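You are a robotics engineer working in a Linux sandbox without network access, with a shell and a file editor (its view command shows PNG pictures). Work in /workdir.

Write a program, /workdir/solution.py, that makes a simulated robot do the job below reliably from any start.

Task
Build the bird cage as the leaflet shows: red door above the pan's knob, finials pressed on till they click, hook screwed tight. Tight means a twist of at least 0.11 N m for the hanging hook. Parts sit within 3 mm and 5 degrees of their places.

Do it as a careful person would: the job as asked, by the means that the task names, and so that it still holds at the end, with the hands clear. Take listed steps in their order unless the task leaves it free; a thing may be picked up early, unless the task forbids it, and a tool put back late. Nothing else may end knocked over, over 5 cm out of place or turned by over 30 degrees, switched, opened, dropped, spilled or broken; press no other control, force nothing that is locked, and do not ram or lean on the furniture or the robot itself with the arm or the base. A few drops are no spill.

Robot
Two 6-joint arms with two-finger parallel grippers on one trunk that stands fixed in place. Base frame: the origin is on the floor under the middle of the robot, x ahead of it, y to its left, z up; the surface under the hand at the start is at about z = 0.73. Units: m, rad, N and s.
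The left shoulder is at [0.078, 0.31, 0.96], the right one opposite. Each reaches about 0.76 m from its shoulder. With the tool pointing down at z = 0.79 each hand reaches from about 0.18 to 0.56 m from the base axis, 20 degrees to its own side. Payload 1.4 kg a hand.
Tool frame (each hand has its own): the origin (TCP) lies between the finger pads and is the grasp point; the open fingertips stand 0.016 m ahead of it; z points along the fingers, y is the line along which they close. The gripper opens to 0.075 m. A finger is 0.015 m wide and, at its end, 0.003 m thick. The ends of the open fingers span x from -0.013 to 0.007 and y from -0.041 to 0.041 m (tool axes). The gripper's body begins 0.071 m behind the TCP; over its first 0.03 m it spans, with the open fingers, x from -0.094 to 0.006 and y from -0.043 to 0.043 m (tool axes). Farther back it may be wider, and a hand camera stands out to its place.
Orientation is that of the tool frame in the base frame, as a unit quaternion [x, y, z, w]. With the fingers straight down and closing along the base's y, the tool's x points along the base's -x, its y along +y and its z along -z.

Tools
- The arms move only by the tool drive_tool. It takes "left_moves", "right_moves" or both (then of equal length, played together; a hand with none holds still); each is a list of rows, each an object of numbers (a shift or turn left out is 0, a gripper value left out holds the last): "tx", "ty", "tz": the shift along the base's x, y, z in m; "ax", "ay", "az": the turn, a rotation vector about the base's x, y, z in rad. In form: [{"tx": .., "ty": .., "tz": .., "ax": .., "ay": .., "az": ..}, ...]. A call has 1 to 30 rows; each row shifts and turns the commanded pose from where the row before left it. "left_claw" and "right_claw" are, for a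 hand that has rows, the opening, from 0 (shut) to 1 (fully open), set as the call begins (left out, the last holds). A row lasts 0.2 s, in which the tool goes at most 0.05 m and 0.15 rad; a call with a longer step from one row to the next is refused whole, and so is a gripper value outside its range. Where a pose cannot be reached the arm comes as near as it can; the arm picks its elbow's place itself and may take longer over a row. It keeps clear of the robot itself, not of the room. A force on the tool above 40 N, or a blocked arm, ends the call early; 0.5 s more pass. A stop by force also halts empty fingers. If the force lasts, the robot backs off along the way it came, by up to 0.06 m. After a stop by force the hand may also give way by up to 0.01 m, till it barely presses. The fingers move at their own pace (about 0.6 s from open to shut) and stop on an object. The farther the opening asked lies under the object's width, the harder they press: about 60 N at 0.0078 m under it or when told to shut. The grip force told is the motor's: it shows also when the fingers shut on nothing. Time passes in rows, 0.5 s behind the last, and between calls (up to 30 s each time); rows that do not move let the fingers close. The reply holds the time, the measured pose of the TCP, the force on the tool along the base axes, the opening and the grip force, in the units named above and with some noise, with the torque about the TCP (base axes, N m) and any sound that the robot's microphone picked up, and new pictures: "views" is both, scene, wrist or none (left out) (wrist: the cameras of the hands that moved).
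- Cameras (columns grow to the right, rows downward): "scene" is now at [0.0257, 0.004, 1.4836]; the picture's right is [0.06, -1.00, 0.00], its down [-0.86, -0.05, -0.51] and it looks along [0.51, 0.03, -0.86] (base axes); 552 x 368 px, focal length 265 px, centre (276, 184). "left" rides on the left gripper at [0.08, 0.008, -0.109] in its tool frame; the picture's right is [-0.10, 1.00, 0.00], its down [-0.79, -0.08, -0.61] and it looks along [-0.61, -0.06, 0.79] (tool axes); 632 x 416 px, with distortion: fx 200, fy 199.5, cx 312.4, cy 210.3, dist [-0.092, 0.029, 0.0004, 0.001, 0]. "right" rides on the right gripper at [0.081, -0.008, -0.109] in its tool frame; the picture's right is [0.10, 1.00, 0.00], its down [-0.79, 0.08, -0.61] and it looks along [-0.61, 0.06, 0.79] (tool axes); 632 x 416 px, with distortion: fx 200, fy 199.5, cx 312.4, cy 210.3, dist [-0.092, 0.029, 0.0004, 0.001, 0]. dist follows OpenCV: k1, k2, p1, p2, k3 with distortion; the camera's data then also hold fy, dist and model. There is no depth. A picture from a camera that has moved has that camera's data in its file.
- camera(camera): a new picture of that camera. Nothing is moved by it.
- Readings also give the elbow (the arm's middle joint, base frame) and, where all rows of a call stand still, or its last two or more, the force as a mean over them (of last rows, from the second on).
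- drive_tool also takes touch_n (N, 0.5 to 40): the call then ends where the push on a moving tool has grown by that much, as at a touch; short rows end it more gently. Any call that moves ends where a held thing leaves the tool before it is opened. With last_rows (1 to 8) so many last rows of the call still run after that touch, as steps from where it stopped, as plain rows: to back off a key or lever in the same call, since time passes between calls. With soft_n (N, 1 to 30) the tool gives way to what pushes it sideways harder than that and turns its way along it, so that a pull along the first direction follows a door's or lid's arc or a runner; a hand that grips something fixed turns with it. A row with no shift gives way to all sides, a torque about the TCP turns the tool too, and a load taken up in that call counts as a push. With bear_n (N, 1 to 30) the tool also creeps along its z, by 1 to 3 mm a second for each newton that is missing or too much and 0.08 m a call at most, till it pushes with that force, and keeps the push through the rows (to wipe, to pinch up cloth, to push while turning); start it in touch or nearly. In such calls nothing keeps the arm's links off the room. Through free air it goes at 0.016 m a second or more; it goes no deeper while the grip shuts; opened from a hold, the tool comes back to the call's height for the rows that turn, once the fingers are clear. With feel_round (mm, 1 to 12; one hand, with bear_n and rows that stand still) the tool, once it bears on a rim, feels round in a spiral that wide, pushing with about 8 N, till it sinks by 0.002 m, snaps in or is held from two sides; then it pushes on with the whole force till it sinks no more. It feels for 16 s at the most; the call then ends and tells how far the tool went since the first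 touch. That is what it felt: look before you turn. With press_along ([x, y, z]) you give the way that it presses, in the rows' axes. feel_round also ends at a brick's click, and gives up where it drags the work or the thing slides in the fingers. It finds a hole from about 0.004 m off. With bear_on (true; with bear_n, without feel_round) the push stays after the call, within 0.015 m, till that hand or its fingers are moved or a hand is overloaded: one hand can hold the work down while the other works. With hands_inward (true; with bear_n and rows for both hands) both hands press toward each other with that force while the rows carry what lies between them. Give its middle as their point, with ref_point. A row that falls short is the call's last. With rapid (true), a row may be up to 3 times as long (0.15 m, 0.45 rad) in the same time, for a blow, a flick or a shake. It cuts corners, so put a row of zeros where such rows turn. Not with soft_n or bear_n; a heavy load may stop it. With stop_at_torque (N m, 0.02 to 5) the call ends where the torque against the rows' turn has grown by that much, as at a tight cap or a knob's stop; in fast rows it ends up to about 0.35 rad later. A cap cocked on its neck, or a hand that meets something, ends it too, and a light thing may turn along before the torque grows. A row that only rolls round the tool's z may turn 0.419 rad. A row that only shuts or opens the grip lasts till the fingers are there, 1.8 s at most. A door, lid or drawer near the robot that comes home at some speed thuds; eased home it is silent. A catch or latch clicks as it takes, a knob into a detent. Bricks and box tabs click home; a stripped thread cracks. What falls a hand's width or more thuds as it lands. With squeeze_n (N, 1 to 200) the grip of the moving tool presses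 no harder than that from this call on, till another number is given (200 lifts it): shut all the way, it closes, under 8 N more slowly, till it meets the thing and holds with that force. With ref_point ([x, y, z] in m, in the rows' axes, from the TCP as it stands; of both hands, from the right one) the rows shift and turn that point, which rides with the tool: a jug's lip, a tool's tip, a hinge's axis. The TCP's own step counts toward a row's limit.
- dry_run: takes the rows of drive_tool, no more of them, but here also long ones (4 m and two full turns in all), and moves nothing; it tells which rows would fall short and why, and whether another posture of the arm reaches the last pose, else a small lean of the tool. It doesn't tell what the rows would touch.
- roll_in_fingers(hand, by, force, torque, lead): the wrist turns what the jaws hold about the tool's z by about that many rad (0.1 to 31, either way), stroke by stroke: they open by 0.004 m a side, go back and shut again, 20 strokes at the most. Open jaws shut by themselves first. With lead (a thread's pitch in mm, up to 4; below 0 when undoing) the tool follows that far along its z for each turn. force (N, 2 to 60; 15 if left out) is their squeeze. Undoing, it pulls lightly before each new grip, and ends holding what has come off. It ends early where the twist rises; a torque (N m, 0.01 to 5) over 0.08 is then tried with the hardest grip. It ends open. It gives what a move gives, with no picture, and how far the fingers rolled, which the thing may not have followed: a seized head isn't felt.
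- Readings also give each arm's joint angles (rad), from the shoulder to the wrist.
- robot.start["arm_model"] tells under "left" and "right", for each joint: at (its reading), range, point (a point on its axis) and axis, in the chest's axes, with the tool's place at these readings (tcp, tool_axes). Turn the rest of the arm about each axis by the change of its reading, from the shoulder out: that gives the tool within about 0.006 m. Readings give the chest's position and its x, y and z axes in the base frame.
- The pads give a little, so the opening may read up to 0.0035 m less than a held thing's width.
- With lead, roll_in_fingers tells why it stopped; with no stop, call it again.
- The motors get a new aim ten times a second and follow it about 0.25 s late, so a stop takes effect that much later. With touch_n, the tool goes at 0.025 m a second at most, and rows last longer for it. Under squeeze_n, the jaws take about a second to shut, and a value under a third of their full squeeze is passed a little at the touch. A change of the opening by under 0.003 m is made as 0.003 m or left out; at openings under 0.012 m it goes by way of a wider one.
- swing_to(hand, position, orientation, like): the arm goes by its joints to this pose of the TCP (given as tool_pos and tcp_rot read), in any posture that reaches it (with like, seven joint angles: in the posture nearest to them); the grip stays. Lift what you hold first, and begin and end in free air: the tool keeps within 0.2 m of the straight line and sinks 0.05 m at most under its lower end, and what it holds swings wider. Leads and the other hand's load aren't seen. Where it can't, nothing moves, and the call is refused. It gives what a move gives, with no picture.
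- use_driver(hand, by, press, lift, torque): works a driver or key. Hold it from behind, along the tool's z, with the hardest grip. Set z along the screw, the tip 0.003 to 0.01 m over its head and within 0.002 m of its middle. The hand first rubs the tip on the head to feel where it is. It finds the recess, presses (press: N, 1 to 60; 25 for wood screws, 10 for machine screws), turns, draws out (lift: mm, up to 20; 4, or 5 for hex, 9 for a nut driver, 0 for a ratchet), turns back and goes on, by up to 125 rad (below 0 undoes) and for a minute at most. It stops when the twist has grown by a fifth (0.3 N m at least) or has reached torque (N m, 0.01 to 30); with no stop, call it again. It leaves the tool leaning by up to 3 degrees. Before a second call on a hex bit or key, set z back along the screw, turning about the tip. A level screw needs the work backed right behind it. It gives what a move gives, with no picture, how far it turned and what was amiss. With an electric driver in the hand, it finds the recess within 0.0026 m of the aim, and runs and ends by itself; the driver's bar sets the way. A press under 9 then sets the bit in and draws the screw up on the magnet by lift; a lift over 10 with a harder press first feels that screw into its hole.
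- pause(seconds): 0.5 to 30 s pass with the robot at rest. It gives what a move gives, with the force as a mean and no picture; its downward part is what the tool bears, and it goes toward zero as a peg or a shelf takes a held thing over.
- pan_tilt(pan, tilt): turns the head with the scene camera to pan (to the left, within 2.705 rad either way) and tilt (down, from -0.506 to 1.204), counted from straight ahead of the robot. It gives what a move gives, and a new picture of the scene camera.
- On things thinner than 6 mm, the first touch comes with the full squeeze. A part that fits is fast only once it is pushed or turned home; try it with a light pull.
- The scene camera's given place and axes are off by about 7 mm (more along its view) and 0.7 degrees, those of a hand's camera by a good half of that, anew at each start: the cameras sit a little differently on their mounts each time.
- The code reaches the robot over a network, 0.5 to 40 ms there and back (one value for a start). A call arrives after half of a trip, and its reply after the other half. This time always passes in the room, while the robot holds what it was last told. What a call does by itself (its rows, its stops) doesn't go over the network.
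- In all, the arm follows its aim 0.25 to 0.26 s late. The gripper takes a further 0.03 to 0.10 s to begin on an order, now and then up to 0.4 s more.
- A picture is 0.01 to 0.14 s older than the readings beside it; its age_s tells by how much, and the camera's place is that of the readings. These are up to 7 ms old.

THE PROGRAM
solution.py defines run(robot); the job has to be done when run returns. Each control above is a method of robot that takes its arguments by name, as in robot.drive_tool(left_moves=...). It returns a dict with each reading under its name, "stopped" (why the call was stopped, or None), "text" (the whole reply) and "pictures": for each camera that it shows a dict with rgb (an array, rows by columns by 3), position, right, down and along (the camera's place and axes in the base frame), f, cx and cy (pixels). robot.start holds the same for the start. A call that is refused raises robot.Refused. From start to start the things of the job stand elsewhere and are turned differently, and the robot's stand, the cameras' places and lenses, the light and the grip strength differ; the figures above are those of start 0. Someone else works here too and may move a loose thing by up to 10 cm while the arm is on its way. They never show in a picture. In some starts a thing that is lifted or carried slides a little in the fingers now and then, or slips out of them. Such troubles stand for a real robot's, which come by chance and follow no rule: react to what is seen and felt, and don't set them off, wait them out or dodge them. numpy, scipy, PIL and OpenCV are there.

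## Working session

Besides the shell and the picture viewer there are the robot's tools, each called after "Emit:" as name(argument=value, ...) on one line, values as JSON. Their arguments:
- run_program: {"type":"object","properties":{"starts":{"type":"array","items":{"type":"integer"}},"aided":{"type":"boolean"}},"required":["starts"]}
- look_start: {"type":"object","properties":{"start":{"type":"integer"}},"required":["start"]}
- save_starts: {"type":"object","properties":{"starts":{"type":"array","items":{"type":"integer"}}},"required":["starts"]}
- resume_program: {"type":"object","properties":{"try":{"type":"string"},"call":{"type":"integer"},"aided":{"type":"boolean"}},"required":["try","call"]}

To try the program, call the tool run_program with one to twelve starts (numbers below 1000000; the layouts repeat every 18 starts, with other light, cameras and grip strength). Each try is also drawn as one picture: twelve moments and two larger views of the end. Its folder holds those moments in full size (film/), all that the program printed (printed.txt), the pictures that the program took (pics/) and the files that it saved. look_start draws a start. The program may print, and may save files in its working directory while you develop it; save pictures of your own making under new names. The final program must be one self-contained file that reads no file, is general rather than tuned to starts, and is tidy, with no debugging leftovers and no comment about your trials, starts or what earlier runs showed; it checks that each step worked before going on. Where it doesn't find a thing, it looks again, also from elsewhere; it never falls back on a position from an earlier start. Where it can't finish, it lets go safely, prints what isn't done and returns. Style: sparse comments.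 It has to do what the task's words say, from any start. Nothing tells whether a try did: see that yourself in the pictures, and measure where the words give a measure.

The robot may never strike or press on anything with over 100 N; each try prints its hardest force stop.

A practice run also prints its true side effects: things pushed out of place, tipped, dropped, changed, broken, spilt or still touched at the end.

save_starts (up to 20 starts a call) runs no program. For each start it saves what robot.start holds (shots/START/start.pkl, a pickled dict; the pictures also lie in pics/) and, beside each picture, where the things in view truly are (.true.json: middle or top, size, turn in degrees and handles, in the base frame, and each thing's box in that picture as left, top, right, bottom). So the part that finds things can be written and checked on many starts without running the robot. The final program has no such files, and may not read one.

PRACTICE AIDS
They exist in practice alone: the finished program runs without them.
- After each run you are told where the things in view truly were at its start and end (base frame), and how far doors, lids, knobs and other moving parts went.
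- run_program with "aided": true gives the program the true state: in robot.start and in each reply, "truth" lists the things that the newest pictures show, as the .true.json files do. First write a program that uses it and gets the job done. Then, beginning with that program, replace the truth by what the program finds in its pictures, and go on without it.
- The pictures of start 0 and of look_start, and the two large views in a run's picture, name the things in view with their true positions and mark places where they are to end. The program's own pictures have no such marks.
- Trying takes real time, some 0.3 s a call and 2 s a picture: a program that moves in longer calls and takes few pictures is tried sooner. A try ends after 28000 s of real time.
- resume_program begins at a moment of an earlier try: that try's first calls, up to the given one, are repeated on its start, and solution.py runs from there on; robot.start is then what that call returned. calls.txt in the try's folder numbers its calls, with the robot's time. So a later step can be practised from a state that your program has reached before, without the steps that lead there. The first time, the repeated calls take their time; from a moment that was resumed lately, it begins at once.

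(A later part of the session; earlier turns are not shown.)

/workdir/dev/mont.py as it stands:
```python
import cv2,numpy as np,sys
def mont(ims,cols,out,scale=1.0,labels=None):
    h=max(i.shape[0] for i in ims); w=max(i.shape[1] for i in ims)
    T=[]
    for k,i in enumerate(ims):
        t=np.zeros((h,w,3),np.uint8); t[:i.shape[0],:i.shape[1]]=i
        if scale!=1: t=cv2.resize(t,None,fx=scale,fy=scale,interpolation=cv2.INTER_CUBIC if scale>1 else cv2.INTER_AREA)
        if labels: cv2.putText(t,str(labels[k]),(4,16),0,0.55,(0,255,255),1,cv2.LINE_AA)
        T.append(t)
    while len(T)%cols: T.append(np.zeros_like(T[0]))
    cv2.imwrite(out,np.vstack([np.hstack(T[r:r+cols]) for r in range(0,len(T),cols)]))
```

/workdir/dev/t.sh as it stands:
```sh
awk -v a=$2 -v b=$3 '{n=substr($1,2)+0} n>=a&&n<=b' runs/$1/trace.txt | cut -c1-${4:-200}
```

```bash
cd /workdir && cat src/e_world.py src/f_find.py
```

```text
# ---------------------------------------------------------------- what is known about the scene

TABLE_Z = 0.73


class Thing:
    """A pose relative to a parent; its uncertainty sits in the world's covariance."""

    def __init__(self, world, kind, parent, local, sd):
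        self.world, self.kind, self.parent, self.local = world, kind, parent, local
        self.slots = world.enlist(self, sd)
        self.points, self.fit = 0, 0.0
        self.seated = self.astray = self.sought = False
        self.home, self.votes, self.turned = None, {}, 0

    @property
    def pose(self):
        return self.local if self.parent is None else self.parent.pose @ self.local

    @property
    def in_hand(self):
        return isinstance(self.parent, Linkage)

    def jacobian(self):
        J = np.zeros((6, len(self.world.cov))) if self.parent is None else adjoint(inv(self.local)) @ self.parent.jacobian()
        J[:, self.slots] += np.eye(6)
        return J

    def nudge(self, step):
        self.local = self.local @ twist(step)

    def rides_on(self, other):
        return self is other or (isinstance(self.parent, Thing) and self.parent.rides_on(other)) or self.parent is other


class Linkage:
    """Where a hand truly is: each joint has an unknown offset, gain, sag and a small wandering error."""

    WANDER = 0.003

    def __init__(self, world, start, side):
        self.world, self.side, self.chain = world, side, Chain(start, side)
        sag = (0, 0.002, 0.003, 0.01, 0.01, 0.01)
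        self.slots = world.enlist(self, np.r_[np.full(6, 0.035), np.full(6, 0.012), sag, np.full(6, self.WANDER)])
        self.errors = np.zeros((4, 6))
        self.q, self.width = None, OPEN_WIDTH
        self.load = 0.0

    def read(self, reply):
        q = self.chain.joints(reply[self.side + '_joint angles'])
        T = self.chain.tool(q)
        J = T[:3, :3] @ self.chain.jacobian(q)[:3]
        q = q + J.T @ np.linalg.solve(J @ J.T + 0.02 * np.eye(3), reply[self.side + '_tool_pos'] - T[:3, 3])
        if self.q is not None:
            kept = np.exp(-np.linalg.norm(q - self.q) / 1.2)
            wander, cov = self.slots[18:], self.world.cov
            self.errors[3] *= kept
            cov[wander] *= kept
            cov[:, wander] *= kept
            cov[wander, wander] += (1 - kept ** 2) * self.WANDER ** 2
        self.q, self.width = q, reply[self.side + '_gripper_width']

    def terms(self, q):
        return np.array([np.ones(6), q - (0, 0.4, 1.8, 0.4, 0, 0), self.chain.gravity(q, self.load), np.ones(6)])

    def true_joints(self, q):
        return q + (self.terms(q) * self.errors).sum(0)

    def bias(self, Q):
        """Quick estimate of the errors at many postures."""
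        return self.true_joints(self.q) - self.q + (Q - self.q) * self.errors[1]

    def reach(self, T):
        """Readings at which the tool is about at these poses."""
        Q = self.chain.solve(T)
        return Q - self.bias(Q)

    def aim(self, T):
        q = self.reach(T)
        return q + self.chain.solve(T) - self.true_joints(q)

    @property
    def pose(self):
        return self.chain.tool(self.true_joints(self.q))

    def jacobian(self):
        J = np.zeros((6, len(self.world.cov)))
        J[:, self.slots] = np.tile(self.chain.jacobian(self.true_joints(self.q)), 4) * self.terms(self.q).ravel()
        return J

    def nudge(self, step):
        self.errors += step.reshape(4, 6)

    def bodies(self):
        T, points, _ = self.chain.frames(self.true_joints(self.q))
        fingers = [(mesh, T @ shift(0, s * self.width / 2, 0)) for mesh, s in zip(FINGER_MESHES, SIGNS)]
        links = [(LINK_MESH, pose(Rotation.align_vectors([b - a], [UP])[0].as_matrix(), a)) for a, b in zip(points[1:3], points[2:4])]
        return fingers + [(PALM_MESH, T)] + links


class World:
    """One Kalman filter over the arms, the cameras and the things, fed by edges in the pictures."""

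    def __init__(self, start):
        self.cov, self.nodes, self.things, self.fences = np.zeros((0, 0)), [], [], []
        self.berth = 0.0
        self.table = Thing(self, None, None, shift(0, 0, TABLE_Z), spread(0, 0, 4, 0.1, 0.1, 0))
        self.head = Thing(self, None, None, EYE, np.zeros(6))
        self.cameras = {'scene': Thing(self, None, self.head, EYE, spread(5, 5, 8, 0.6, 0.6, 0.6))}
        self.arms = {side: Linkage(self, start, side) for side in ('left', 'right')}
        for side, arm in self.arms.items():
            arm.read(start)
            mount = inv(arm.pose) @ Picture(side, start['pictures'][side]).read
            self.cameras[side] = Thing(self, None, arm, mount, spread(2.5, 2.5, 4.2, 0.4, 0.4, 0.4))

    def enlist(self, node, sd):
        n = len(self.cov)
        self.cov = np.pad(self.cov, (0, len(sd)))
        self.cov[n:, n:] = np.diag(np.square(sd))
        self.nodes.append(node)
        return np.arange(n, n + len(sd))

    def add(self, kind, parent, local, sd):
        self.things.append(Thing(self, kind, parent, local, sd))
        return self.things[-1]

    def of_kind(self, *kinds):
        return [t for t in self.things if t.kind in kinds]

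    def nudge(self, step):
        for node in self.nodes:
            node.nudge(step[node.slots])

    def relative(self, thing, other):
        """Pose of a thing in another's frame, and its Jacobian as a twist in the thing's own frame."""
        M = inv(other.pose) @ thing.pose
        return M, thing.jacobian() - adjoint(inv(M)) @ other.jacobian()

    def attach(self, thing, parent):
        thing.local, J = self.relative(thing, parent)
        thing.parent = parent
        self.cov[thing.slots] = J @ self.cov
        self.cov[:, thing.slots] = self.cov @ J.T

    def reframe(self, thing, change):
        """Gives a thing a new frame, such as one turned round, without changing what is known."""
        A = adjoint(inv(change))
        thing.local = thing.local @ change
        self.cov[thing.slots] = A @ self.cov[thing.slots]
        self.cov[:, thing.slots] = self.cov[:, thing.slots] @ A.T

    def put(self, thing, parent, local, sd):
        thing.parent, thing.local = parent, local
        self.cov[thing.slots] = self.cov[:, thing.slots] = 0
        self.shake(thing, sd)

    def shake(self, thing, sd, about=EYE):
        root = adjoint(about) * sd
        self.cov[np.ix_(thing.slots, thing.slots)] += root @ root.T

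    def measure(self, H, residual, sd):
        K = self.cov @ H.T @ np.linalg.inv(H @ self.cov @ H.T + np.diag(np.square(sd)))
        self.nudge(K @ residual)
        self.cov -= K @ H @ self.cov

    def tie(self, thing, other, wanted, sd, about=EYE):
        """Takes as known, within sd at the frame 'about' on the thing, that it has this pose in the other's frame."""
        M, J = self.relative(thing, other)
        self.measure(adjoint(inv(about)) @ J, untwist(inv(M @ about) @ wanted @ about), sd)

    def doubt(self, thing, other, about=EYE):
        H = adjoint(inv(about)) @ self.relative(thing, other)[1]
        return np.sqrt(np.maximum(np.diag(H @ self.cov @ H.T), 0))

    def camera_pose(self, pic):
        if pic.camera == 'scene':
            self.head.local = pic.read
        return self.cameras[pic.camera].pose

    def bodies(self, pic):
        """Everything that may show in a picture: the things, then the fingers beside the camera, then the rest."""
        arms = sorted(self.arms.values(), key=lambda arm: arm.side != pic.camera)
        view = inv(self.camera_pose(pic))
        found = [(t.kind.mesh, t.pose) for t in self.things] + arms[0].bodies() + arms[1].bodies()
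        return [(mesh, view @ M) for mesh, M in found]

    def outline(self, pic, spacing, only=None):
        """Edge points, and for each body the Jacobian of its twist in the camera's frame."""
        camera, n = self.cameras[pic.camera], len(self.things)
        nodes = self.things + ([] if pic.camera == 'scene' else [camera.parent] * 2)
        wanted = range(len(nodes)) if only is None else [self.things.index(t) for t in only]
        outline = Outline(pic, self.bodies(pic), wanted, spacing)
        outline.usable = (outline.body < n) | outline.step
        shown, outline.slot = np.unique(outline.body, return_inverse=True)
        outline.nodes = [nodes[k] for k in shown]
        view, moved = inv(camera.pose), camera.jacobian()
        outline.frames = [view @ node.pose for node in outline.nodes]
        outline.H = np.array([adjoint(M) @ node.jacobian() - moved for node, M in zip(outline.nodes, outline.frames)])
        return outline

    def match(self, pic, done, spacing, search):
        """One round of fitting. 'done' is the correction made so far from this picture; the new total is returned."""
        o = self.outline(pic, spacing)
        if len(o.uv) < 20:
            return done, None
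        H = o.H.reshape(-1, len(self.cov))
        S = H @ self.cov @ H.T
        for k, M in enumerate(o.frames):
            flaw = adjoint(M) * spread(0.25, 0.25, 0.25, 0.1, 0.1, 0.1)
            S[6 * k:6 * k + 6, 6 * k:6 * k + 6] += flaw @ flaw.T
        root = np.linalg.cholesky(S + 1e-12 * np.eye(len(S)))
        A = np.zeros((len(o.uv), len(S)))
        for k in range(len(o.nodes)):
            A[o.slot == k] = o.gain[o.slot == k] @ root[6 * k:6 * k + 6]
        z = np.linalg.solve(root, H @ done)
        reach = np.percentile(np.linalg.norm(A, axis=1), 90)
        o.scan(np.clip(3 * reach + 3, 6, 60) if search else 6)
        o.offset += (A @ z)[:, None]
        if search and reach > 1.5:
            z = o.search(A, 1000 if reach < 5 else 5000)
        else:
            z = o.settle(A, z, (2.5, 2, 1.5, 1.2, 1))
        gain = self.cov @ np.linalg.solve(root, H).T
        self.nudge(gain @ z - done)
        weight = o.pull(A @ z, 1.0)[1]
        o.information, o.state_gain = (A.T * weight / 2.0 ** 2) @ A, gain
        o.agreement = o.agree(A @ z)
        return gain @ z, o

    def see(self, pic, watch=()):
        """Updates all poses from a picture. Watched things may have been knocked or may have slipped."""
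        done, o = self.match(pic, np.zeros(len(self.cov)), 6, True)
        for thing in watch:
            done = self.follow(pic, thing, done)
        for _ in range(4):
            before = done
            done, o = self.match(pic, done, 3.5, False)
            if o is None or np.abs((o.gain * (o.H @ (done - before))[o.slot]).sum(1)).max() < 2:
                break
        for thing in self.things:
            thing.points, thing.fit = 0, 0.0
        if o is None:
            return
        eye = np.eye(len(o.information))
        self.cov -= o.state_gain @ (eye - np.linalg.inv(eye + o.information)) @ o.state_gain.T
        self.cov = (self.cov + self.cov.T) / 2
        for k, node in enumerate(o.nodes):
            if isinstance(node, Thing):
                node.points, node.fit = (o.slot == k).sum(), o.agreement[o.slot == k].mean()

    def try_out(self, pic, thing, root):
        """Which of a thing's edge points are found where it is, and which at the best place within a spread; the step to there."""
        o = self.outline(pic, 4, [t for t in self.things if t.rides_on(thing)])
        if len(o.uv) < 25:
            return np.zeros(1), np.zeros(1), np.zeros(6)
        A = o.gain @ adjoint(inv(self.camera_pose(pic)) @ thing.pose) @ root
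        o.scan(np.clip(3 * np.linalg.norm(A, axis=1).max(), 6, 40))
        z = o.search(A, 1500)
        return o.agree(0 * A[:, 0]), o.agree(A @ z), root @ z

    def follow(self, pic, thing, done):
        """Tests whether a thing sits markedly better a little way off, and if so moves it there."""
        if thing.in_hand:
            about, sd = pose(None, inv(thing.local)[:3, 3]), spread(2.5, 2.5, 3, 4, 4, 4)
        else:
            about, sd = EYE, spread(6, 6, 1, 0.7, 0.7, 4)
        still, moved, step = self.try_out(pic, thing, adjoint(about) * sd)
        done = done.copy()
        if thing.in_hand and still.mean() < 0.8 and len(still) > 40 and self.follow_slide(pic, thing, moved):
            done[thing.slots] = 0
        elif moved.mean() > still.mean() + 0.08 + 0.8 / np.sqrt(len(moved)):
            self.shake(thing, sd, about)
            thing.nudge(step)
            done[thing.slots] += step
        return done

    def follow_slide(self, pic, thing, nearby):
        """The same for a held thing that may have sunk and swung a long way between the pads."""
        before, down = thing.local, unit(thing.parent.pose[2, :3] * (-1, 0, -1))
        sd, found = spread(4, 0.7, 4, 0.7, 3.5, 0.7), []
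        for drop, swing in product(range(0, 29, 7), range(-16, 17, 8)):
            thing.local = pose(ry(swing), drop * MM * down) @ before
            _, agree, step = self.try_out(pic, thing, adjoint(inv(before)) * sd)
            found.append(((agree - 0.5).sum() - 0.1 * (drop + abs(swing)), agree.mean(), thing.local @ twist(step)))
        votes, share, local = max(found, key=lambda f: f[0])
        change = untwist(local @ inv(before))
        slid = (share > 0.65 and votes > (nearby - 0.5).sum() + 0.7 * np.sqrt(len(nearby))
                and (change[:3] @ down > 0.005 or abs(change[4]) > np.radians(5)))
        if slid: log('slide', thing.kind.name, pic.camera, len(nearby), '%.2f %.1f -> %.2f %.1f' % (nearby.mean(), (nearby - 0.5).sum(), share, votes), mmdeg(change))
        thing.local = local if slid else before
        if slid:
            self.shake(thing, sd, inv(local))
        return slid


# ---------------------------------------------------------------- finding things on the table

class Pattern:
    """Coloured points on a thing and on what it holds, and points around it where its main colour must end."""

    def __init__(self, members):
        self.members = members
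        self.kind = kind = members[0][0]
        rng = np.random.default_rng(0)
        corners = np.concatenate([apply(M, k.mesh.corners) for k, M in self.members])
        low, high = corners.min(0), corners.max(0)
        points, stuffs = [], []
        for azimuth in range(45, 360, 90):
            eye = pose(rz(azimuth) @ rx(170 if kind is RACK else 155)) @ shift(0, 0, -1)
            seen = apply(inv(eye), corners)
            seen = seen[:, :2] / seen[:, 2:]
            xy = rng.uniform(seen.min(0), seen.max(0), (1500, 2))
            depth, _, stuff, _ = cast(xy, [(k.mesh, inv(eye) @ M) for k, M in self.members])
            points.append(apply(eye, np.c_[xy, np.ones(len(xy))] * depth[:, None]))
            stuffs.append(stuff)
        points, stuffs = np.concatenate(points), np.concatenate(stuffs)
        if kind in (CUP, RACK):
            stuffs[points[:, 2] < high[2] - (0.0005 if kind is CUP else 0.012)] = ANY
        present = [s for s in np.unique(stuffs) if s not in (ANY, SLATE) and (stuffs == s).sum() > 8]
        share = np.sqrt([(stuffs == s).sum() for s in present])
        pick = np.concatenate([rng.choice(np.flatnonzero(stuffs == s), int(n)) for s, n in zip(present, 100 * share / share.sum())])
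        main = present[share.argmax()]
        own = points[stuffs == main]
        around = np.c_[rng.uniform(low[:2] - 0.03, high[:2] + 0.03, (2000, 2)), np.zeros(2000)]
        gap = cdist(around[:, :2], own[:1500, :2]).min(1)
        around = around[(gap > 0.008) & (gap < (0.04 if kind is RACK else 0.02))][:50]
        around[:, 2] = np.percentile(own[:, 2], 80)
        order = rng.permutation(len(pick) + len(around))
        self.points = np.r_[points[pick], around][order]
        self.stuff = np.r_[stuffs[pick], np.full(len(around), main)][order]
        self.outside = order >= len(pick)
        self.size = np.linalg.norm(high[:2] - low[:2]) / 2


class Finder:
    def __init__(self, world, pic):
        self.world, self.pic = world, pic
        self.view = inv(world.camera_pose(pic))
        self.ground = world.table.pose
        scale = pic.f[0] / (1.15 * (world.camera_pose(pic)[2, 3] - TABLE_Z))
        tone = tones(cv2.GaussianBlur(pic.rgb, (0, 0), 0.7))
        light, chroma = np.ascontiguousarray(tone[..., 2]), tone[..., 0] + 1j * tone[..., 1]

        def bump(size):
            side = min(2 * int(size * scale / 2) + 3, 61)
            return cv2.morphologyEx(light, cv2.MORPH_TOPHAT, cv2.getStructuringElement(cv2.MORPH_ELLIPSE, (side, side)))

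        grey = np.clip(2 - np.abs(chroma) / 0.15, 0, 1)
        self.maps = np.zeros((len(COLOUR_TABLE),) + light.shape, np.float32)
        for stuff in (WOOD, CANE, BRASS, BEECH):
            pure = complex(*COLOURS[stuff][:2])
            self.maps[stuff] = np.clip(np.abs(chroma) / abs(pure) / 0.4 - 0.3, 0, 1) * np.exp(-(np.angle(chroma / pure) / 0.45) ** 4)
        self.maps[CHINA] = grey * np.clip(bump(0.014) / 0.25 - 0.15, 0, 1)
        self.maps[IVORY] = grey * np.clip(bump(0.035) / 0.4 - 0.4, 0, 1)
        self.maps[STEEL] = grey * np.clip((-tone[..., 0] - tone[..., 1]) / 0.08, 0, 1)
        self.maps[:, [0, -1]] = self.maps[:, :, [0, -1]] = 0

    def hidden(self, bodies):
        mask = np.zeros(self.maps.shape[1:], np.uint8)
        for mesh, M in bodies:
            quads = apply(self.view @ M, mesh.quads)
            for quad in np.rint(self.pic.project(quads[quads[..., 2].min(1) > 0.01])).astype(np.int32):
                cv2.fillConvexPoly(mask, quad, 1)
        return cv2.dilate(mask, np.ones((3, 3))) > 0

    def colour_score(self, pattern, places, count, maps):
        M = self.view @ self.ground
        P, stuff, outside = pattern.points[:count].astype(np.float32), pattern.stuff[:count], pattern.outside[:count]
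        label = np.where(outside, -1, stuff)
        groups = (label[:, None] == np.unique(label)).astype(np.float32)
        scores = []
        for part in np.array_split(places.astype(np.float32), len(places) // 8000 + 1):
            c, s = np.cos(np.radians(part[:, 2:])), np.sin(np.radians(part[:, 2:]))
            Q = np.stack([part[:, :1] + c * P[:, 0] - s * P[:, 1], part[:, 1:2] + s * P[:, 0] + c * P[:, 1], P[:, 2] + 0 * c], -1)
            uv = np.clip(np.rint(self.pic.project(apply(M, Q))), 0, self.pic.size - 1).astype(int)
            value = np.where(outside, 1 - self.maps[stuff, uv[..., 1], uv[..., 0]], maps[stuff, uv[..., 1], uv[..., 0]])
            scores.append(np.exp(np.log(value @ (groups / groups.sum(0)) + 0.03) @ groups.mean(0)))
        return np.concatenate(scores)

    def candidates(self, pattern, low, high, others, yaws, keep=10):
        """Best places by colour, within a rectangle and clear of the other things."""
        bodies = [(t.kind.mesh, t.pose) for t in others] + [b for arm in self.world.arms.values() for b in arm.bodies()]
        fine = np.where(self.hidden(bodies), np.minimum(self.maps, 0.15), self.maps)
        coarse = np.array([cv2.blur(cv2.dilate(m, np.ones((3, 3))), (3, 3)) for m in fine])
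        step = np.clip(pattern.size / 7, 0.003, 0.011)
        grid = np.stack(np.meshgrid(np.arange(low[0], high[0], step), np.arange(low[1], high[1], step), [0]), -1).reshape(-1, 3)
        grid = grid[self.pic.inside(self.pic.project(apply(self.view @ self.ground, grid)))]
        for thing in others:
            local = apply(inv(thing.pose) @ self.ground, grid)[:, :2]
            grid = grid[~((local > thing.kind.low[:2] - 0.008) & (local < thing.kind.high[:2] + 0.008)).all(1)]
        if not len(grid):
            return []
        turns = pattern.kind.turns
        if yaws is None or not turns:
            yaws = np.arange(0, 360 / turns, 10) if turns else [0]
        places = np.concatenate([grid + (0, 0, yaw) for yaw in yaws])
        places = places[np.argsort(-self.colour_score(pattern, places, 30, coarse))[:8000]]
        rng, jitter = np.random.default_rng(0), np.array([step, step, 10 * (turns > 0)]) / 2
        for scale, count, maps in ((1, 800, coarse), (0.6, 400, fine), (0.3, 400, fine)):
            places = places[np.argsort(-self.colour_score(pattern, places, None, maps))]
            cells = np.unique(np.floor(places / (jitter * 2 + 1e-9)), axis=0, return_index=True)[1]
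            places = places[np.sort(cells)[:count]]
            places = np.r_[places, np.repeat(places, 6, 0) + rng.normal(size=(6 * len(places), 3)) * jitter * scale]
        scores, found = self.colour_score(pattern, places, None, fine), []
        while len(found) < keep and scores.max() > 0.3:
            k = scores.argmax()
            found.append((scores[k], self.ground @ pose(rz(places[k, 2]), np.r_[places[k, :2], 0])))
            scores[(np.linalg.norm(places[:, :2] - places[k, :2], axis=1) < 0.015) & (np.abs(wrap(places[:, 2] - places[k, 2])) < 12)] = 0
        return found

    def edge_score(self, members, X, sd=spread(4, 4, 0.5, 0.2, 0.2, 3)):
        """Share of the edges that are found, after settling the pose on them."""
        share = 0.0
        for scale in (1, 0.4):
            o = Outline(self.pic, [(k.mesh, self.view @ X @ M) for k, M in members], range(len(members)), 2)
            if len(o.uv) < 12:
                return 0.0, X
            A = o.gain @ adjoint(self.view @ X) * sd * scale
            o.scan(np.clip(3 * np.linalg.norm(A, axis=1).max(), 4, 30))
            z = o.search(A, 600)
            share, X = o.agree(A @ z).mean(), X @ twist(z * sd * scale)
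        return share, X

    def find(self, pattern, low, high, others, yaws=None):
        """Score and pose of the likeliest place."""
        found = [(0.0, None, 0, 0)]
        for colour, X in self.candidates(pattern, low, high, others, yaws):
            edges, X = self.edge_score(pattern.members, X)
            found.append(((colour + edges) / 2, X, colour, edges))
        return max(found, key=lambda f: f[0])
```

```bash
cd /workdir && bash dev/t.sh 024_start48 238 292 150 | sed 's/np.float64//g' | grep -v "drive_tool"
```

```text
[238] pan_tilt r 0 {'pan': 0.0, 'tilt': 1.05} t 377.1 F [0.2, -0.1, 0.2] w 35.3
[238] fit post left 0.23 tilt 40 [  0.   0. 150.] 180.0
[241] see left inn 2.9 0.88 post block:0.47/65 [ 0.2  0.5  0.   0.  -0.   0.1] post:0.91/127 [-0.   0.1  0.  -0.   0.   0.2]
[241] expect post 127 0.91
[243] see left inn 0.4 0.12 post:0.83/151 [-0.   0.1  0.   0.   0.   0.1]
[247] see left inn 0.6 0.16 post:0.80/144 [ 1.2 -0.8  0.1 -0.4 -0.3  0. ]
[249] see left inn 2.3 0.31 base:0.95/100 [-0.1 -0.1 -0.  -0.  -0.   0. ] post:0.80/150 [ 0.1 -0.   0.2 -0.   0.   0. ]
[249] == checkpoint hover real 587
[251] see left inn 1.1 0.18 base:0.92/112 [-0.  -0.1 -0.   0.  -0.   0. ] post:0.81/137 [ 0.1  0.   0.  -0.   0.   0. ]
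[251]    hover [-1. -1.] [ 1.  -0.7  8.7] [ 8.5 -8.4  0.1] [ 0.5  1.2 -1.9]
[252]    dip [-3.5 -3.1 -1.8] [ 9.1 -9.3  0.2] [ 0.5  0.  -0.7]
[253]    slid [ 0.5  2.4 -1.3] [ 8.6 -9.1  0.2] [-1.2  0.   0.2]
[254]    up [-0.7  1.2 -6. ] [ 0.  -0.4  0.1] [ 1.4 -1.8 -0.2]
[256] see left inn 0.4 0.17 base:0.94/114 [ 0.  0.  0.  0. -0. -0.] post:0.83/139 [0.1 0.1 0.  0.  0.  0. ]
[256]    seen [-0.3  0.2 -5.5] [-0.1 -0.1 -0.1] [ 0.6 -0.8  0. ]
[258] see left inn 0.3 0.05 base:0.92/153 [ 0.  0. -0.  0. -0. -0.] post:0.82/135 [0. 0. 0. 0. 0. 0.]
[258] down [-0.3  0.2  1.7  0.1  0.1  0. ]
[262] see left inn 0.5 0.10 base:0.93/100 [-0.  0.  0.  0. -0. -0.] post:0.77/140 [ 0.2  0.1 -0.1  0.1  0.1 -0. ]
[262] seated post [0.3 0.4 5.2 0.  0.1 0.1] [0.9 0.6 0.7 0.2 0.6 0.7]
[262] expect post 140 0.77
[262] TROUBLE the post does not sit right
[262] == checkpoint trouble real 617
[264] pan_tilt r 0 {'pan': 0.0, 'tilt': 1.05} t 418.8 F [0.3, 0.1, -0.1] w 35.3
[264] fit post left 0.24 tilt 50 [  0.   0. 150.] 180.0
[266] see left inn 1.6 0.34 base:0.88/87 [-0. -0.  0.  0. -0.  0.] post:0.78/136 [-0.1  0.  -0.1  0.   0.1 -0. ]
[266] expect post 136 0.78
[268] see left inn 0.3 0.08 post:0.84/143 [0.1 0.  0.1 0.  0.1 0. ]
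[272] see left inn 0.5 0.06 post:0.77/163 [ 0.5 -0.5 -0.  -0.2 -0.   0. ]
[274] see left inn 0.4 0.10 base:0.85/42 [-0. -0.  0.  0. -0.  0.] post:0.78/160 [ 0.1 -0.1  0.  -0.   0.   0. ]
[274] == checkpoint hover real 638
[276] see left inn 0.7 0.10 base:0.90/75 [-0. -0. -0. -0.  0.  0.] post:0.70/148 [-0.   0.1 -0.   0.   0.1  0. ]
[276]    hover [-1. -1.] [-2.8 -3.   4.4] [ 8.9 -8.9  0.2] [-0.1  0.5 -1.1]
[277]    dip [-2.4 -2.9  3.1] [ 8.9 -8.9  0.1] [0.3 0.4 3. ]
[278]    slid [1.5 3.2 2.7] [ 8.1 -8.5  0. ] [-1.2 -0.1  0.3]
[279]    up [-0.6  1.4 -9.3] [-0.1 -0.4 -0.2] [ 0.8 -1.4  0.2]
[281] see left inn 0.9 0.22 base:0.88/92 [ 0.  0. -0.  0. -0. -0.] post:0.74/157 [ 0.1  0.1 -0.   0.   0.1  0. ]
[281]    seen [ 0.3  0.5 -8.6] [-0.1 -0.2 -0.4] [ 0.9 -0.8 -0.5]
[283] see left inn 0.3 0.08 base:0.90/125 [-0.  0. -0.  0. -0. -0.] post:0.73/151 [-0.   0.1 -0.   0.   0.   0. ]
[283] down [ 0.9  0.8  5.1  0.1 -0.3 -0.1]
[285] see left inn 0.0 0.03 base:0.90/124 [ 1.  -1.4  0.  -0.1  0.  -0.2] post:0.72/152 [-0.   0.1 -0.   0.   0.   0. ]
[285] down [ 1.2  0.7  4.9  0.1 -0.3  0.1]
[289] see left inn 0.8 0.18 base:0.88/65 [ 0.1  0.2 -0.1 -0.  -0.   0. ] post:0.80/144 [ 0.2  0.3 -0.2  0.   0.2 -0. ]
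[289] seated post [ 0.9  0.3  4.6  0.1 -0.5  0.1] [1.  0.5 0.8 0.3 0.7 0.7]
[289] expect post 144 0.80
[289] TROUBLE the post does not sit right
[289] == checkpoint trouble real 676
[291] pan_tilt r 0 {'pan': 0.0, 'tilt': 1.05} t 458.1 F [-0.6, 0.8, -0.6] w 35.3
[291] fit post left 0.24 tilt 50 [  0.   0. 150.] 180.0
```

```bash
cd /workdir && cat dev/ov.py; python3 dev/ov.py 024_start48 "[250,254,258,262]" 2 0.6
```

```text
import sys,glob,cv2; sys.path.insert(0,'/workdir/dev')
from mont import mont
d=sorted(glob.glob(f'/workdir/runs/{sys.argv[1]}*'))[0]; idx=eval(sys.argv[2]); cols=int(sys.argv[3]); sc=float(sys.argv[4]); c=eval(sys.argv[5]) if len(sys.argv)>5 else (0,900,0,1300)
idx=[i for i in idx if glob.glob(f'{d}/ov/{i}.jpg')]
mont([cv2.imread(f'{d}/ov/{i}.jpg')[c[0]:c[1],c[2]:c[3]] for i in idx],cols,'/workdir/v/a.png',sc,idx)
```

View /workdir/v/a.png

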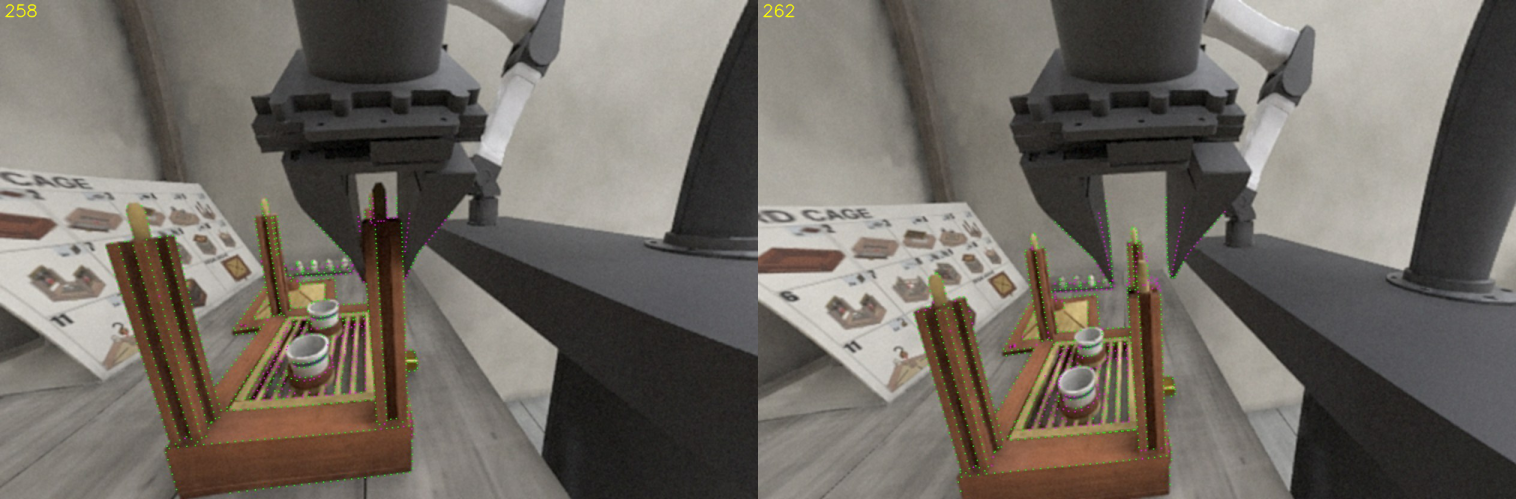

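```bash
cd /workdir && bash dev/t.sh 024_start51 132 156 170 | sed 's/np.float64//g' ; python3 dev/ov.py 024_start51 "[139,141,144,146,149,152]" 2 0.6
```

```text
[132] see right inn 1.0 0.24 base:0.91/333 [-0.2 -0.  -0.  -0.   0.   0. ] grate:0.58/484 [ 0.5  0.7 -0.3  0.2  0.   0. ]
[132] seated grate [ 0.3  0.8  1.  -0.5  0.2 -0.4] [0.5 0.4 0.5 0.4 0.3 0.3]
[132] expect grate 484 0.58
[132] == checkpoint step 5 done real 401
[133] pan_tilt r 0 {'pan': 0.0, 'tilt': 1.05} t 233.5 F [0.3, -0.5, -0.4] w 55.7
[133] fit cup right 0.17 tilt 30 [ 0.  0. 27.] -75.00000000000003
[134] drive_tool r 22 {'right_claw': 0.67} t 238.6 F [0.0, -0.1, 0.2] w 49.9
[135] see right inn 1.0 0.25 cup:0.80/54 [ 0.1  0.2 -0.  -0.  -0.   0. ]
[135] expect cup 54 0.80
[136] drive_tool r 4  t 240.1 F [0.3, 0.4, -0.2] w 49.9
[137] see right inn 0.4 0.10 cup:0.80/65 [-0. -0. -0. -0. -0.  0.]
[138] drive_tool r 6  t 242.0 F [0.4, -0.6, 0.8] w 49.9
[139] drive_tool r 1 {'squeeze_n': 14, 'right_claw': 0.0} t 243.8 F [-0.1, -0.1, 1.4] w 35.4
[140] drive_tool r 7  t 245.7 F [-0.3, 0.1, 0.5] w 35.4
[141] see right inn 0.2 0.08 cup:0.67/66 [ 0.  -0.1 -0.1 -0.1 -0.   0. ]
[142] drive_tool r 16  t 249.3 F [-1.5, -0.3, 0.3] w 0.0 stopped in row 7 (right hand): the held thing left the tool; the commanded pose is now the measured one
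[142] TROUBLE the cup slipped out
[142] == checkpoint trouble real 414
[143] drive_tool r 14  t 252.6 F [0.0, -0.1, 0.3] w 0.0
[144] pan_tilt r 0 {'pan': 0.0, 'tilt': 1.05} t 253.6 F [0.8, 0.1, 0.0] w 0.0
[144] see scene inn 0.2 0.02
[144] find again cup scene 0.0 None
[144] truth ['feed cup [304, -460, 745] [0.036, 0.034, 0.03]', 'feed cup [381, -274, 745] [0.036, 0.034, 0.03]']
[145] drive_tool r 12 {'right_claw': 1.0} t 257.1 F [-1.1, -1.2, -0.5] w 74.5
[146] see right inn 1.5 0.37
[146] find again cup right 0.0 None
[147] drive_tool r 12  t 260.6 F [-0.1, 0.7, -0.6] w 74.5
[148] drive_tool l 22 {'left_claw': 1.0} t 265.6 F [0.0, -0.6, 0.9] w 75.1
[149] see left inn 1.7 0.18
[149] find again cup left 0.23 (array([ 415.3, -316.2,  729.7]), (0.013014243981011689))
[150] drive_tool l 22  t 271.1 F [0.1, -0.3, -0.4] w 75.1
[151] drive_tool r 13 {'right_claw': 1.0} t 274.2 F [0.1, -0.3, -0.2] w 74.5
[152] see right inn 0.4 0.03
[152] find again cup right 0.45 (array([ 374.4, -265. ,  729.8]), (-0.043113077916441464))
[153] drive_tool r 13  t 278.1 F [0.0, -0.1, -1.2] w 74.5
[154] drive_tool l 26 {'left_claw': 1.0} t 283.9 F [-1.1, 2.1, -0.4] w 75.1
[155] see left inn 1.5 0.07
[155] find again cup left 0.4 (array([ 390.6, -276.8,  729.9]), (0.010274948630203994))
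[156] drive_tool l 25  t 290.1 F [0.8, -0.5, 0.7] w 75.1
[156] TROUBLE the cup is nowhere to be seen
[156] == checkpoint trouble real 441
```

View /workdir/v/a.png

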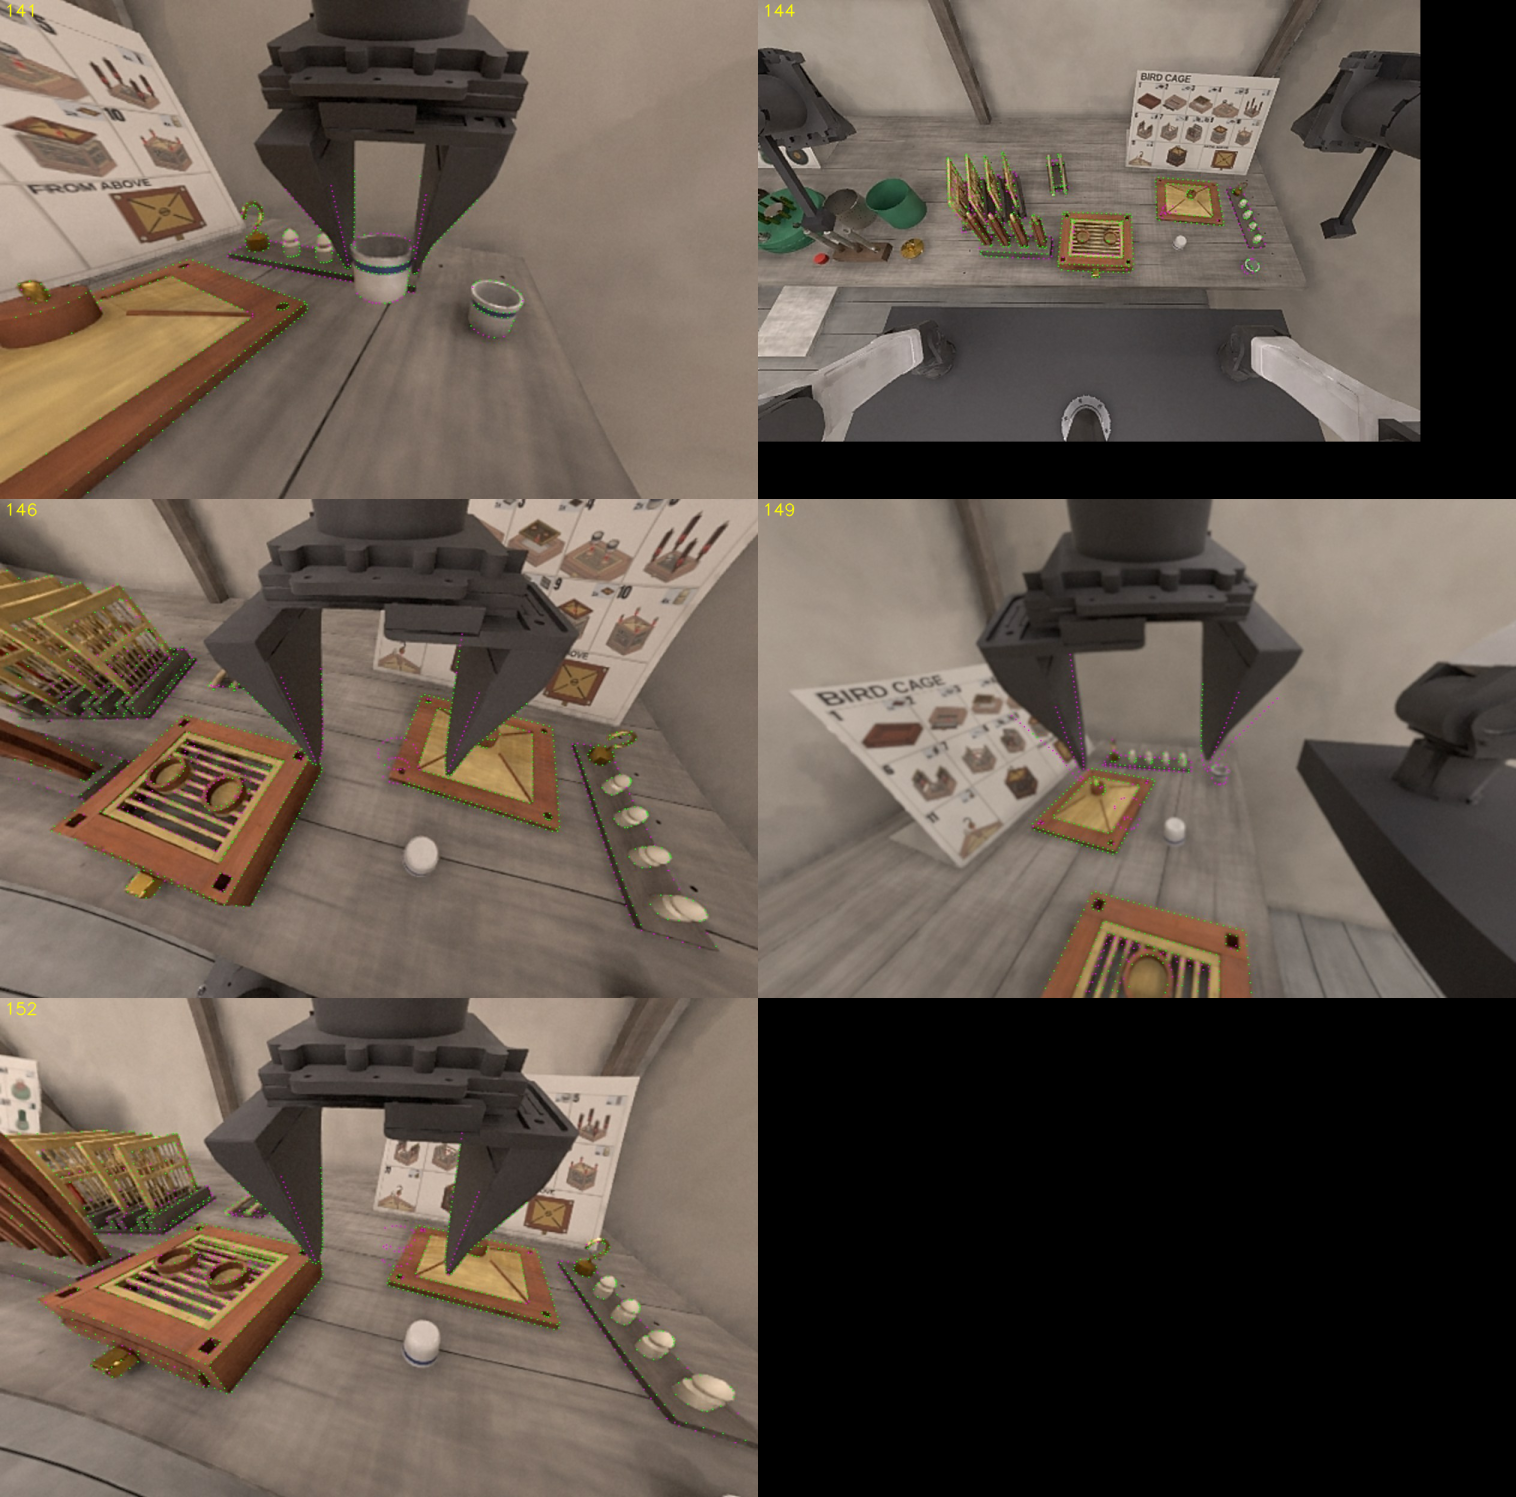

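```bash
cd /workdir && for f in runs/02[1-4]_start*/trace.txt; do n=$(grep -c "\] fit " $f); echo "$(dirname $f | cut -d/ -f2) picks=$n slides=$(grep -c '\] slide ' $f)"; grep -B1 "slipped out$" $f | grep -v "^--" | grep -v "^core" | sed 's/np.float64//g; s/; the commanded.*//' | cut -c1-150 | paste - - ; done
```

```text
021_start18 picks=1 slides=0
021_start19 picks=1 slides=0
021_start20 picks=1 slides=0
021_start21 picks=1 slides=0
022_start18 picks=20 slides=0
022_start19 picks=20 slides=0
022_start20 picks=20 slides=0
[104] drive_tool l 6  t 174.8 F [-0.6, 0.2, -0.7] w 41.5	[104] TROUBLE the base slipped out
022_start21 picks=20 slides=0
[260] drive_tool l 7  t 414.6 F [0.1, -0.2, -0.9] w 0.0 stopped in row 7 (left hand): the held thing left the tool	[260] TROUBLE the short panel slipped out
[449] drive_tool r 20  t 711.8 F [-0.8, 0.1, -1.0] w 0.0 heard: thud stopped in row 6 (right hand): the held thing left the tool	[449] TROUBLE the roof slipped out
[531] drive_tool r 14  t 824.3 F [-0.6, -0.3, -0.7] w 0.0 heard: thud stopped in row 10 (right hand): the held thing left the tool	[531] TROUBLE the finial slipped out
023_start36 picks=12 slides=0
[288] drive_tool l 21  t 429.1 F [-1.1, -0.2, 0.0] w 0.0 stopped in row 9 (left hand): the held thing left the tool	[288] TROUBLE the short panel slipped out
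023_start37 picks=19 slides=0
[81] drive_tool l 6  t 136.9 F [0.2, -0.8, 0.1] w 41.6	[81] TROUBLE the base slipped out
023_start38 picks=1 slides=0
[25] drive_tool l 6  t 54.8 F [-1.0, 0.0, -0.2] w 41.4	[25] TROUBLE the base slipped out
023_start39 picks=10 slides=0
023_start40 picks=19 slides=0
023_start41 picks=19 slides=0
023_start42 picks=19 slides=0
023_start43 picks=19 slides=0
023_start44 picks=14 slides=0
[82] drive_tool r 7  t 140.3 F [-0.2, 0.2, -0.5] w 0.0 stopped in row 7 (right hand): the held thing left the tool	[82] TROUBLE the grate slipped out
023_start45 picks=20 slides=0
023_start46 picks=9 slides=0
023_start47 picks=19 slides=0
024_start48 picks=13 slides=0
024_start49 picks=20 slides=0
024_start50 picks=21 slides=0
024_start51 picks=4 slides=0
[106] drive_tool r 12  t 194.5 F [-1.6, -0.9, -0.4] w 0.0 stopped in row 5 (right hand): the held thing left the tool	[106] TROUBLE the grate slipped out
[142] drive_tool r 16  t 249.3 F [-1.5, -0.3, 0.3] w 0.0 stopped in row 7 (right hand): the held thing left the tool	[142] TROUBLE the cup slipped out
024_start52 picks=21 slides=0
[461] drive_tool r 21  t 710.5 F [0.3, 0.2, 0.1] w 0.0 stopped in row 4 (right hand): the held thing left the tool	[461] TROUBLE the roof slipped out
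024_start53 picks=20 slides=0
024_start54 picks=4 slides=1
024_start55 picks=9 slides=1
024_start56 picks=21 slides=2
[620] drive_tool r 26  t 934.2 F [0.8, 1.3, 1.2] w 0.0 heard: thud stopped in row 15 (right hand): the held thing left the tool	[620] TROUBLE the hook slipped out
024_start57 picks=10 slides=0
024_start58 picks=20 slides=0
024_start59 picks=20 slides=4
[643] drive_tool r 29  t 976.7 F [1.2, 0.1, 0.1] w 0.0 heard: thud stopped in row 8 (right hand): the held thing left the tool	[643] TROUBLE the hook slipped out
```

```bash
cd /workdir && bash dev/t.sh 024_start59 632 650 200 | sed 's/np.float64//g' | head -40; bash dev/t.sh 024_start56 590 625 170 | sed 's/np.float64//g' | head -60
```

```text
[632] see right inn 1.7 0.27 base:0.62/2 [ 0.  0.  0.  0.  0. -0.] finial:0.54/28 [ 0.1  0.3 -0.7 -0.  -0.1  0. ]
[632] seated finial [-0.9 -0.2  0.  -0.  -0.3 -0.5] [0.6 0.9 0.8 1.  0.8 1. ]
[632] == checkpoint step 22 done real 1378
[633] pan_tilt r 0 {'pan': 0.0, 'tilt': 1.05} t 960.9 F [1.1, 0.0, -0.2] w 32.3
[633] fit hook right 0.06 tilt 40 [ 0.   0.  10.5] 14.999999999999998
[634] drive_tool r 30 {'right_claw': 0.61} t 967.7 F [0.4, 0.0, 0.3] w 46.4
[635] drive_tool r 1 {'right_claw': 0.61} t 968.4 F [-0.2, -0.6, -0.1] w 46.4
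[636] see right inn 1.1 0.22 strip:0.62/176 [ 0. -0. -0.  0.  0.  0.] hook:0.95/57 [ 0.  0. -0. -0.  0.  0.]
[636] expect hook 57 0.95
[637] drive_tool r 4  t 969.9 F [0.2, -0.4, 1.6] w 46.4
[638] see right inn 0.1 0.03 hook:0.87/69 [ 0.   0.  -0.   0.   0.   0.1]
[639] drive_tool r 5  t 971.5 F [1.2, 0.0, 0.0] w 46.4
[640] drive_tool r 1 {'squeeze_n': 200, 'right_claw': 0.0} t 972.4 F [-0.9, -0.2, -0.7] w 24.9
[641] drive_tool r 6  t 974.2 F [-1.4, -0.7, -1.6] w 24.9
[642] see right inn 1.0 0.13 hook:0.76/60 [0.6 0.1 0.2 0.1 0.  0.1]
[643] drive_tool r 29  t 976.7 F [1.2, 0.1, 0.1] w 0.0 heard: thud stopped in row 8 (right hand): the held thing left the tool; the commanded pose is now the measured one
[643] TROUBLE the hook slipped out
[643] == checkpoint trouble real 1391
[644] drive_tool r 16  t 980.5 F [0.1, 0.1, 0.0] w 0.0
[645] pan_tilt r 0 {'pan': 0.0, 'tilt': 1.05} t 981.5 F [-0.7, 0.3, -0.1] w 0.0
[645] see scene inn 1.3 0.07
[645] guess hook scene 0.0 [0. 0. 0. 0. 0. 0.]
[645] find again hook scene 0.77 (array([ 402. , -268.4,  727.8]), (-36.54909813501182))
[645] see scene inn 0.4 0.02
[645] truth []
[646] pan_tilt r 0 {'pan': 0.0, 'tilt': 1.05} t 983.4 F [0.1, 0.6, 1.1] w 0.0
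[646] TROUBLE no grip takes the hook to its place
[646] == checkpoint trouble real 1403
[647] pan_tilt r 0 {'pan': 0.0, 'tilt': 1.05} t 991.4 F [-0.1, 0.0, -0.3] w 0.0
[647] TROUBLE no grip takes the hook to its place
[647] == checkpoint trouble real 1414
[648] pan_tilt r 0 {'pan': 0.0, 'tilt': 1.05} t 999.6 F [0.3, 0.6, -0.6] w 0.0
[648] TROUBLE no grip takes the hook to its place
[648] == checkpoint trouble real 1425
[649] pan_tilt r 0 {'pan': 0.0, 'tilt': 1.05} t 1007.7 F [-0.1, 0.4, 0.7] w 0.0
[649] TROUBLE no grip takes the hook to its place
[649] == checkpoint trouble real 1436
[649] Traceback (most recent call last):
[590] drive_tool r 1 {'squeeze_n': 200, 'right_claw': 0.0} t 893.7 F [-1.0, 0.8, 0.7] w 16.7
[591] drive_tool r 6  t 895.4 F [-0.5, -0.3, 0.2] w 16.7
[592] see right inn 0.7 0.08 finial:0.78/29 [ 0.4  0.   0.4 -0.  -0.  -0. ]
[593] drive_tool r 24  t 901.0 F [1.0, 0.1, 0.3] w 16.7
[594] see right inn 0.7 0.16 base:0.00/0 [-0. -0. -0.  0.  0. -0.] finial:0.37/28 [ 0.   0.  -0.1  0.  -0.   0. ]
[594] == checkpoint hover real 1309
[595] drive_tool r 5  t 902.9 F [-0.6, -1.5, -0.5] w 16.7
[596] see right inn 0.9 0.10 base:0.98/1 [-0. -0. -0.  0.  0. -0.] finial:0.28/27 [ 0.  0. -0.  0. -0.  0.]
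[596]    hover [-1. -1.] [ 2.3 -2.   0.7] [0.6 0.7 0.4] [-0.6 -1.5 -0.5]
[597] drive_tool r 4  t 904.5 F [0.5, 0.2, 0.3] w 16.7
[597]    dip [ 1.  -0.3 -3.4] [0.3 0.2 0.1] [0.5 0.2 0.3]
[598] drive_tool r 3  t 905.9 F [-1.5, -0.8, -0.1] w 16.7
[599] see right inn 0.7 0.07 base:1.00/1 [ 0.  0. -0.  0.  0.  0.] finial:0.27/28 [ 0.  0.  0.  0.  0. -0.]
[599]    seen [ 0.9 -1.3 -9.8] [0.3 0.4 0.2] [-1.5 -0.8 -0.1]
[600] drive_tool r 3 {'touch_n': 5} t 907.2 F [0.7, -0.2, 1.0] w 16.7 stopped in row 3 (right hand): the force on the tool changed by as much as was asked; the commanded 
[601] see right inn 0.2 0.06 base:1.00/1 [-0. -0. -0.  0.  0. -0.] finial:0.25/28 [ 0.  0.  0.  0.  0. -0.]
[601] down [ 0.  -0.7  1.4 -0.1 -0.   0.2]
[602] drive_tool r 3  t 908.7 F [-0.9, -1.2, 8.9] w 16.7
[603] drive_tool r 2  t 909.6 F [-0.3, -0.5, 12.8] w 16.7
[604] drive_tool r 2  t 910.5 F [-0.3, 0.7, 17.2] w 16.7 heard: snap
[605] drive_tool r 5  t 912.0 F [0.1, 0.5, -0.5] w 16.7
[605]   pressed 16 True [ 0.6  0.3  0.2 -0.1 -0.4  0. ]
[606] drive_tool r 2  t 912.9 F [-1.2, -2.4, -0.3] w 16.7
[607] drive_tool r 1 {'right_claw': 0.42} t 913.9 F [-1.4, -0.1, -0.5] w 31.9
[608] drive_tool r 6  t 915.6 F [-0.7, -1.8, -2.9] w 31.9
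[609] see right inn 0.9 0.13 base:0.00/0 [-0. -0.  0.  0.  0. -0.] finial:0.82/22 [0.2 0.3 0.2 0.  0.1 0. ]
[609] seated finial [-0.1 -0.1 -0.2 -0.4 -0.7  0.1] [0.9 0.6 0.9 0.8 1.  1. ]
[609] == checkpoint step 22 done real 1344
[610] pan_tilt r 0 {'pan': 0.0, 'tilt': 1.05} t 916.9 F [0.4, -0.5, -0.1] w 31.9
[610] fit hook right 0.06 tilt 40 [ 0.   0.  10.5] 29.999999999999996
[611] drive_tool r 30 {'right_claw': 0.61} t 923.6 F [0.1, -0.2, 0.5] w 45.7
[612] drive_tool r 1 {'right_claw': 0.61} t 924.4 F [0.1, -0.8, 0.2] w 45.7
[613] see right inn 2.8 0.47 strip:0.56/137 [-0.1  0.1  0.  -0.  -0.  -0. ] hook:0.90/64 [ 0.  -0.1  0.   0.   0.  -0.1]
[613] expect hook 64 0.90
[614] drive_tool r 4  t 925.8 F [-1.1, 0.4, 0.4] w 45.7
[615] see right inn 0.1 0.10 hook:0.83/73 [ 0.  -0.1  0.   0.   0.  -0.1]
[616] drive_tool r 6  t 927.7 F [-1.4, 0.1, 0.8] w 45.7
[617] drive_tool r 1 {'squeeze_n': 200, 'right_claw': 0.0} t 928.6 F [0.4, 0.9, 2.1] w 24.7
[618] drive_tool r 6  t 930.3 F [0.2, 0.5, -1.4] w 24.7
[619] see right inn 1.4 0.14 hook:0.72/78 [-0.7 -0.4  0.4  0.1 -0.   0. ]
[620] drive_tool r 26  t 934.2 F [0.8, 1.3, 1.2] w 0.0 heard: thud stopped in row 15 (right hand): the held thing left the tool; the commanded pose is now the measured on
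[620] TROUBLE the hook slipped out
[620] == checkpoint trouble real 1358
[621] drive_tool r 13  t 937.3 F [0.0, 0.0, -0.3] w 0.0
[622] pan_tilt r 0 {'pan': 0.0, 'tilt': 1.05} t 938.3 F [0.3, -0.3, -0.4] w 0.0
[622] see scene inn 2.3 0.14
[622] guess hook scene 0.0 [0. 0. 0. 0. 0. 0.]
[622] find again hook scene 0.6 (array([ 408.2, -174.7,  728.9]), (-36.1044616233648))
[622] truth []
[623] drive_tool r 11 {'right_claw': 1.0} t 941.9 F [-0.9, 0.4, 0.2] w 75.1
[624] see right inn 0.8 0.18
[624] guess hook right 0.0 [0. 0. 0. 0. 0. 0.]
[624] find again hook right 0.7 (array([ 409.7, -173.3,  728.9]), (-22.19512009592288))
[624] see right inn 0.1 0.02
[625] drive_tool r 11  t 945.9 F [1.2, 0.9, 0.8] w 75.1
```

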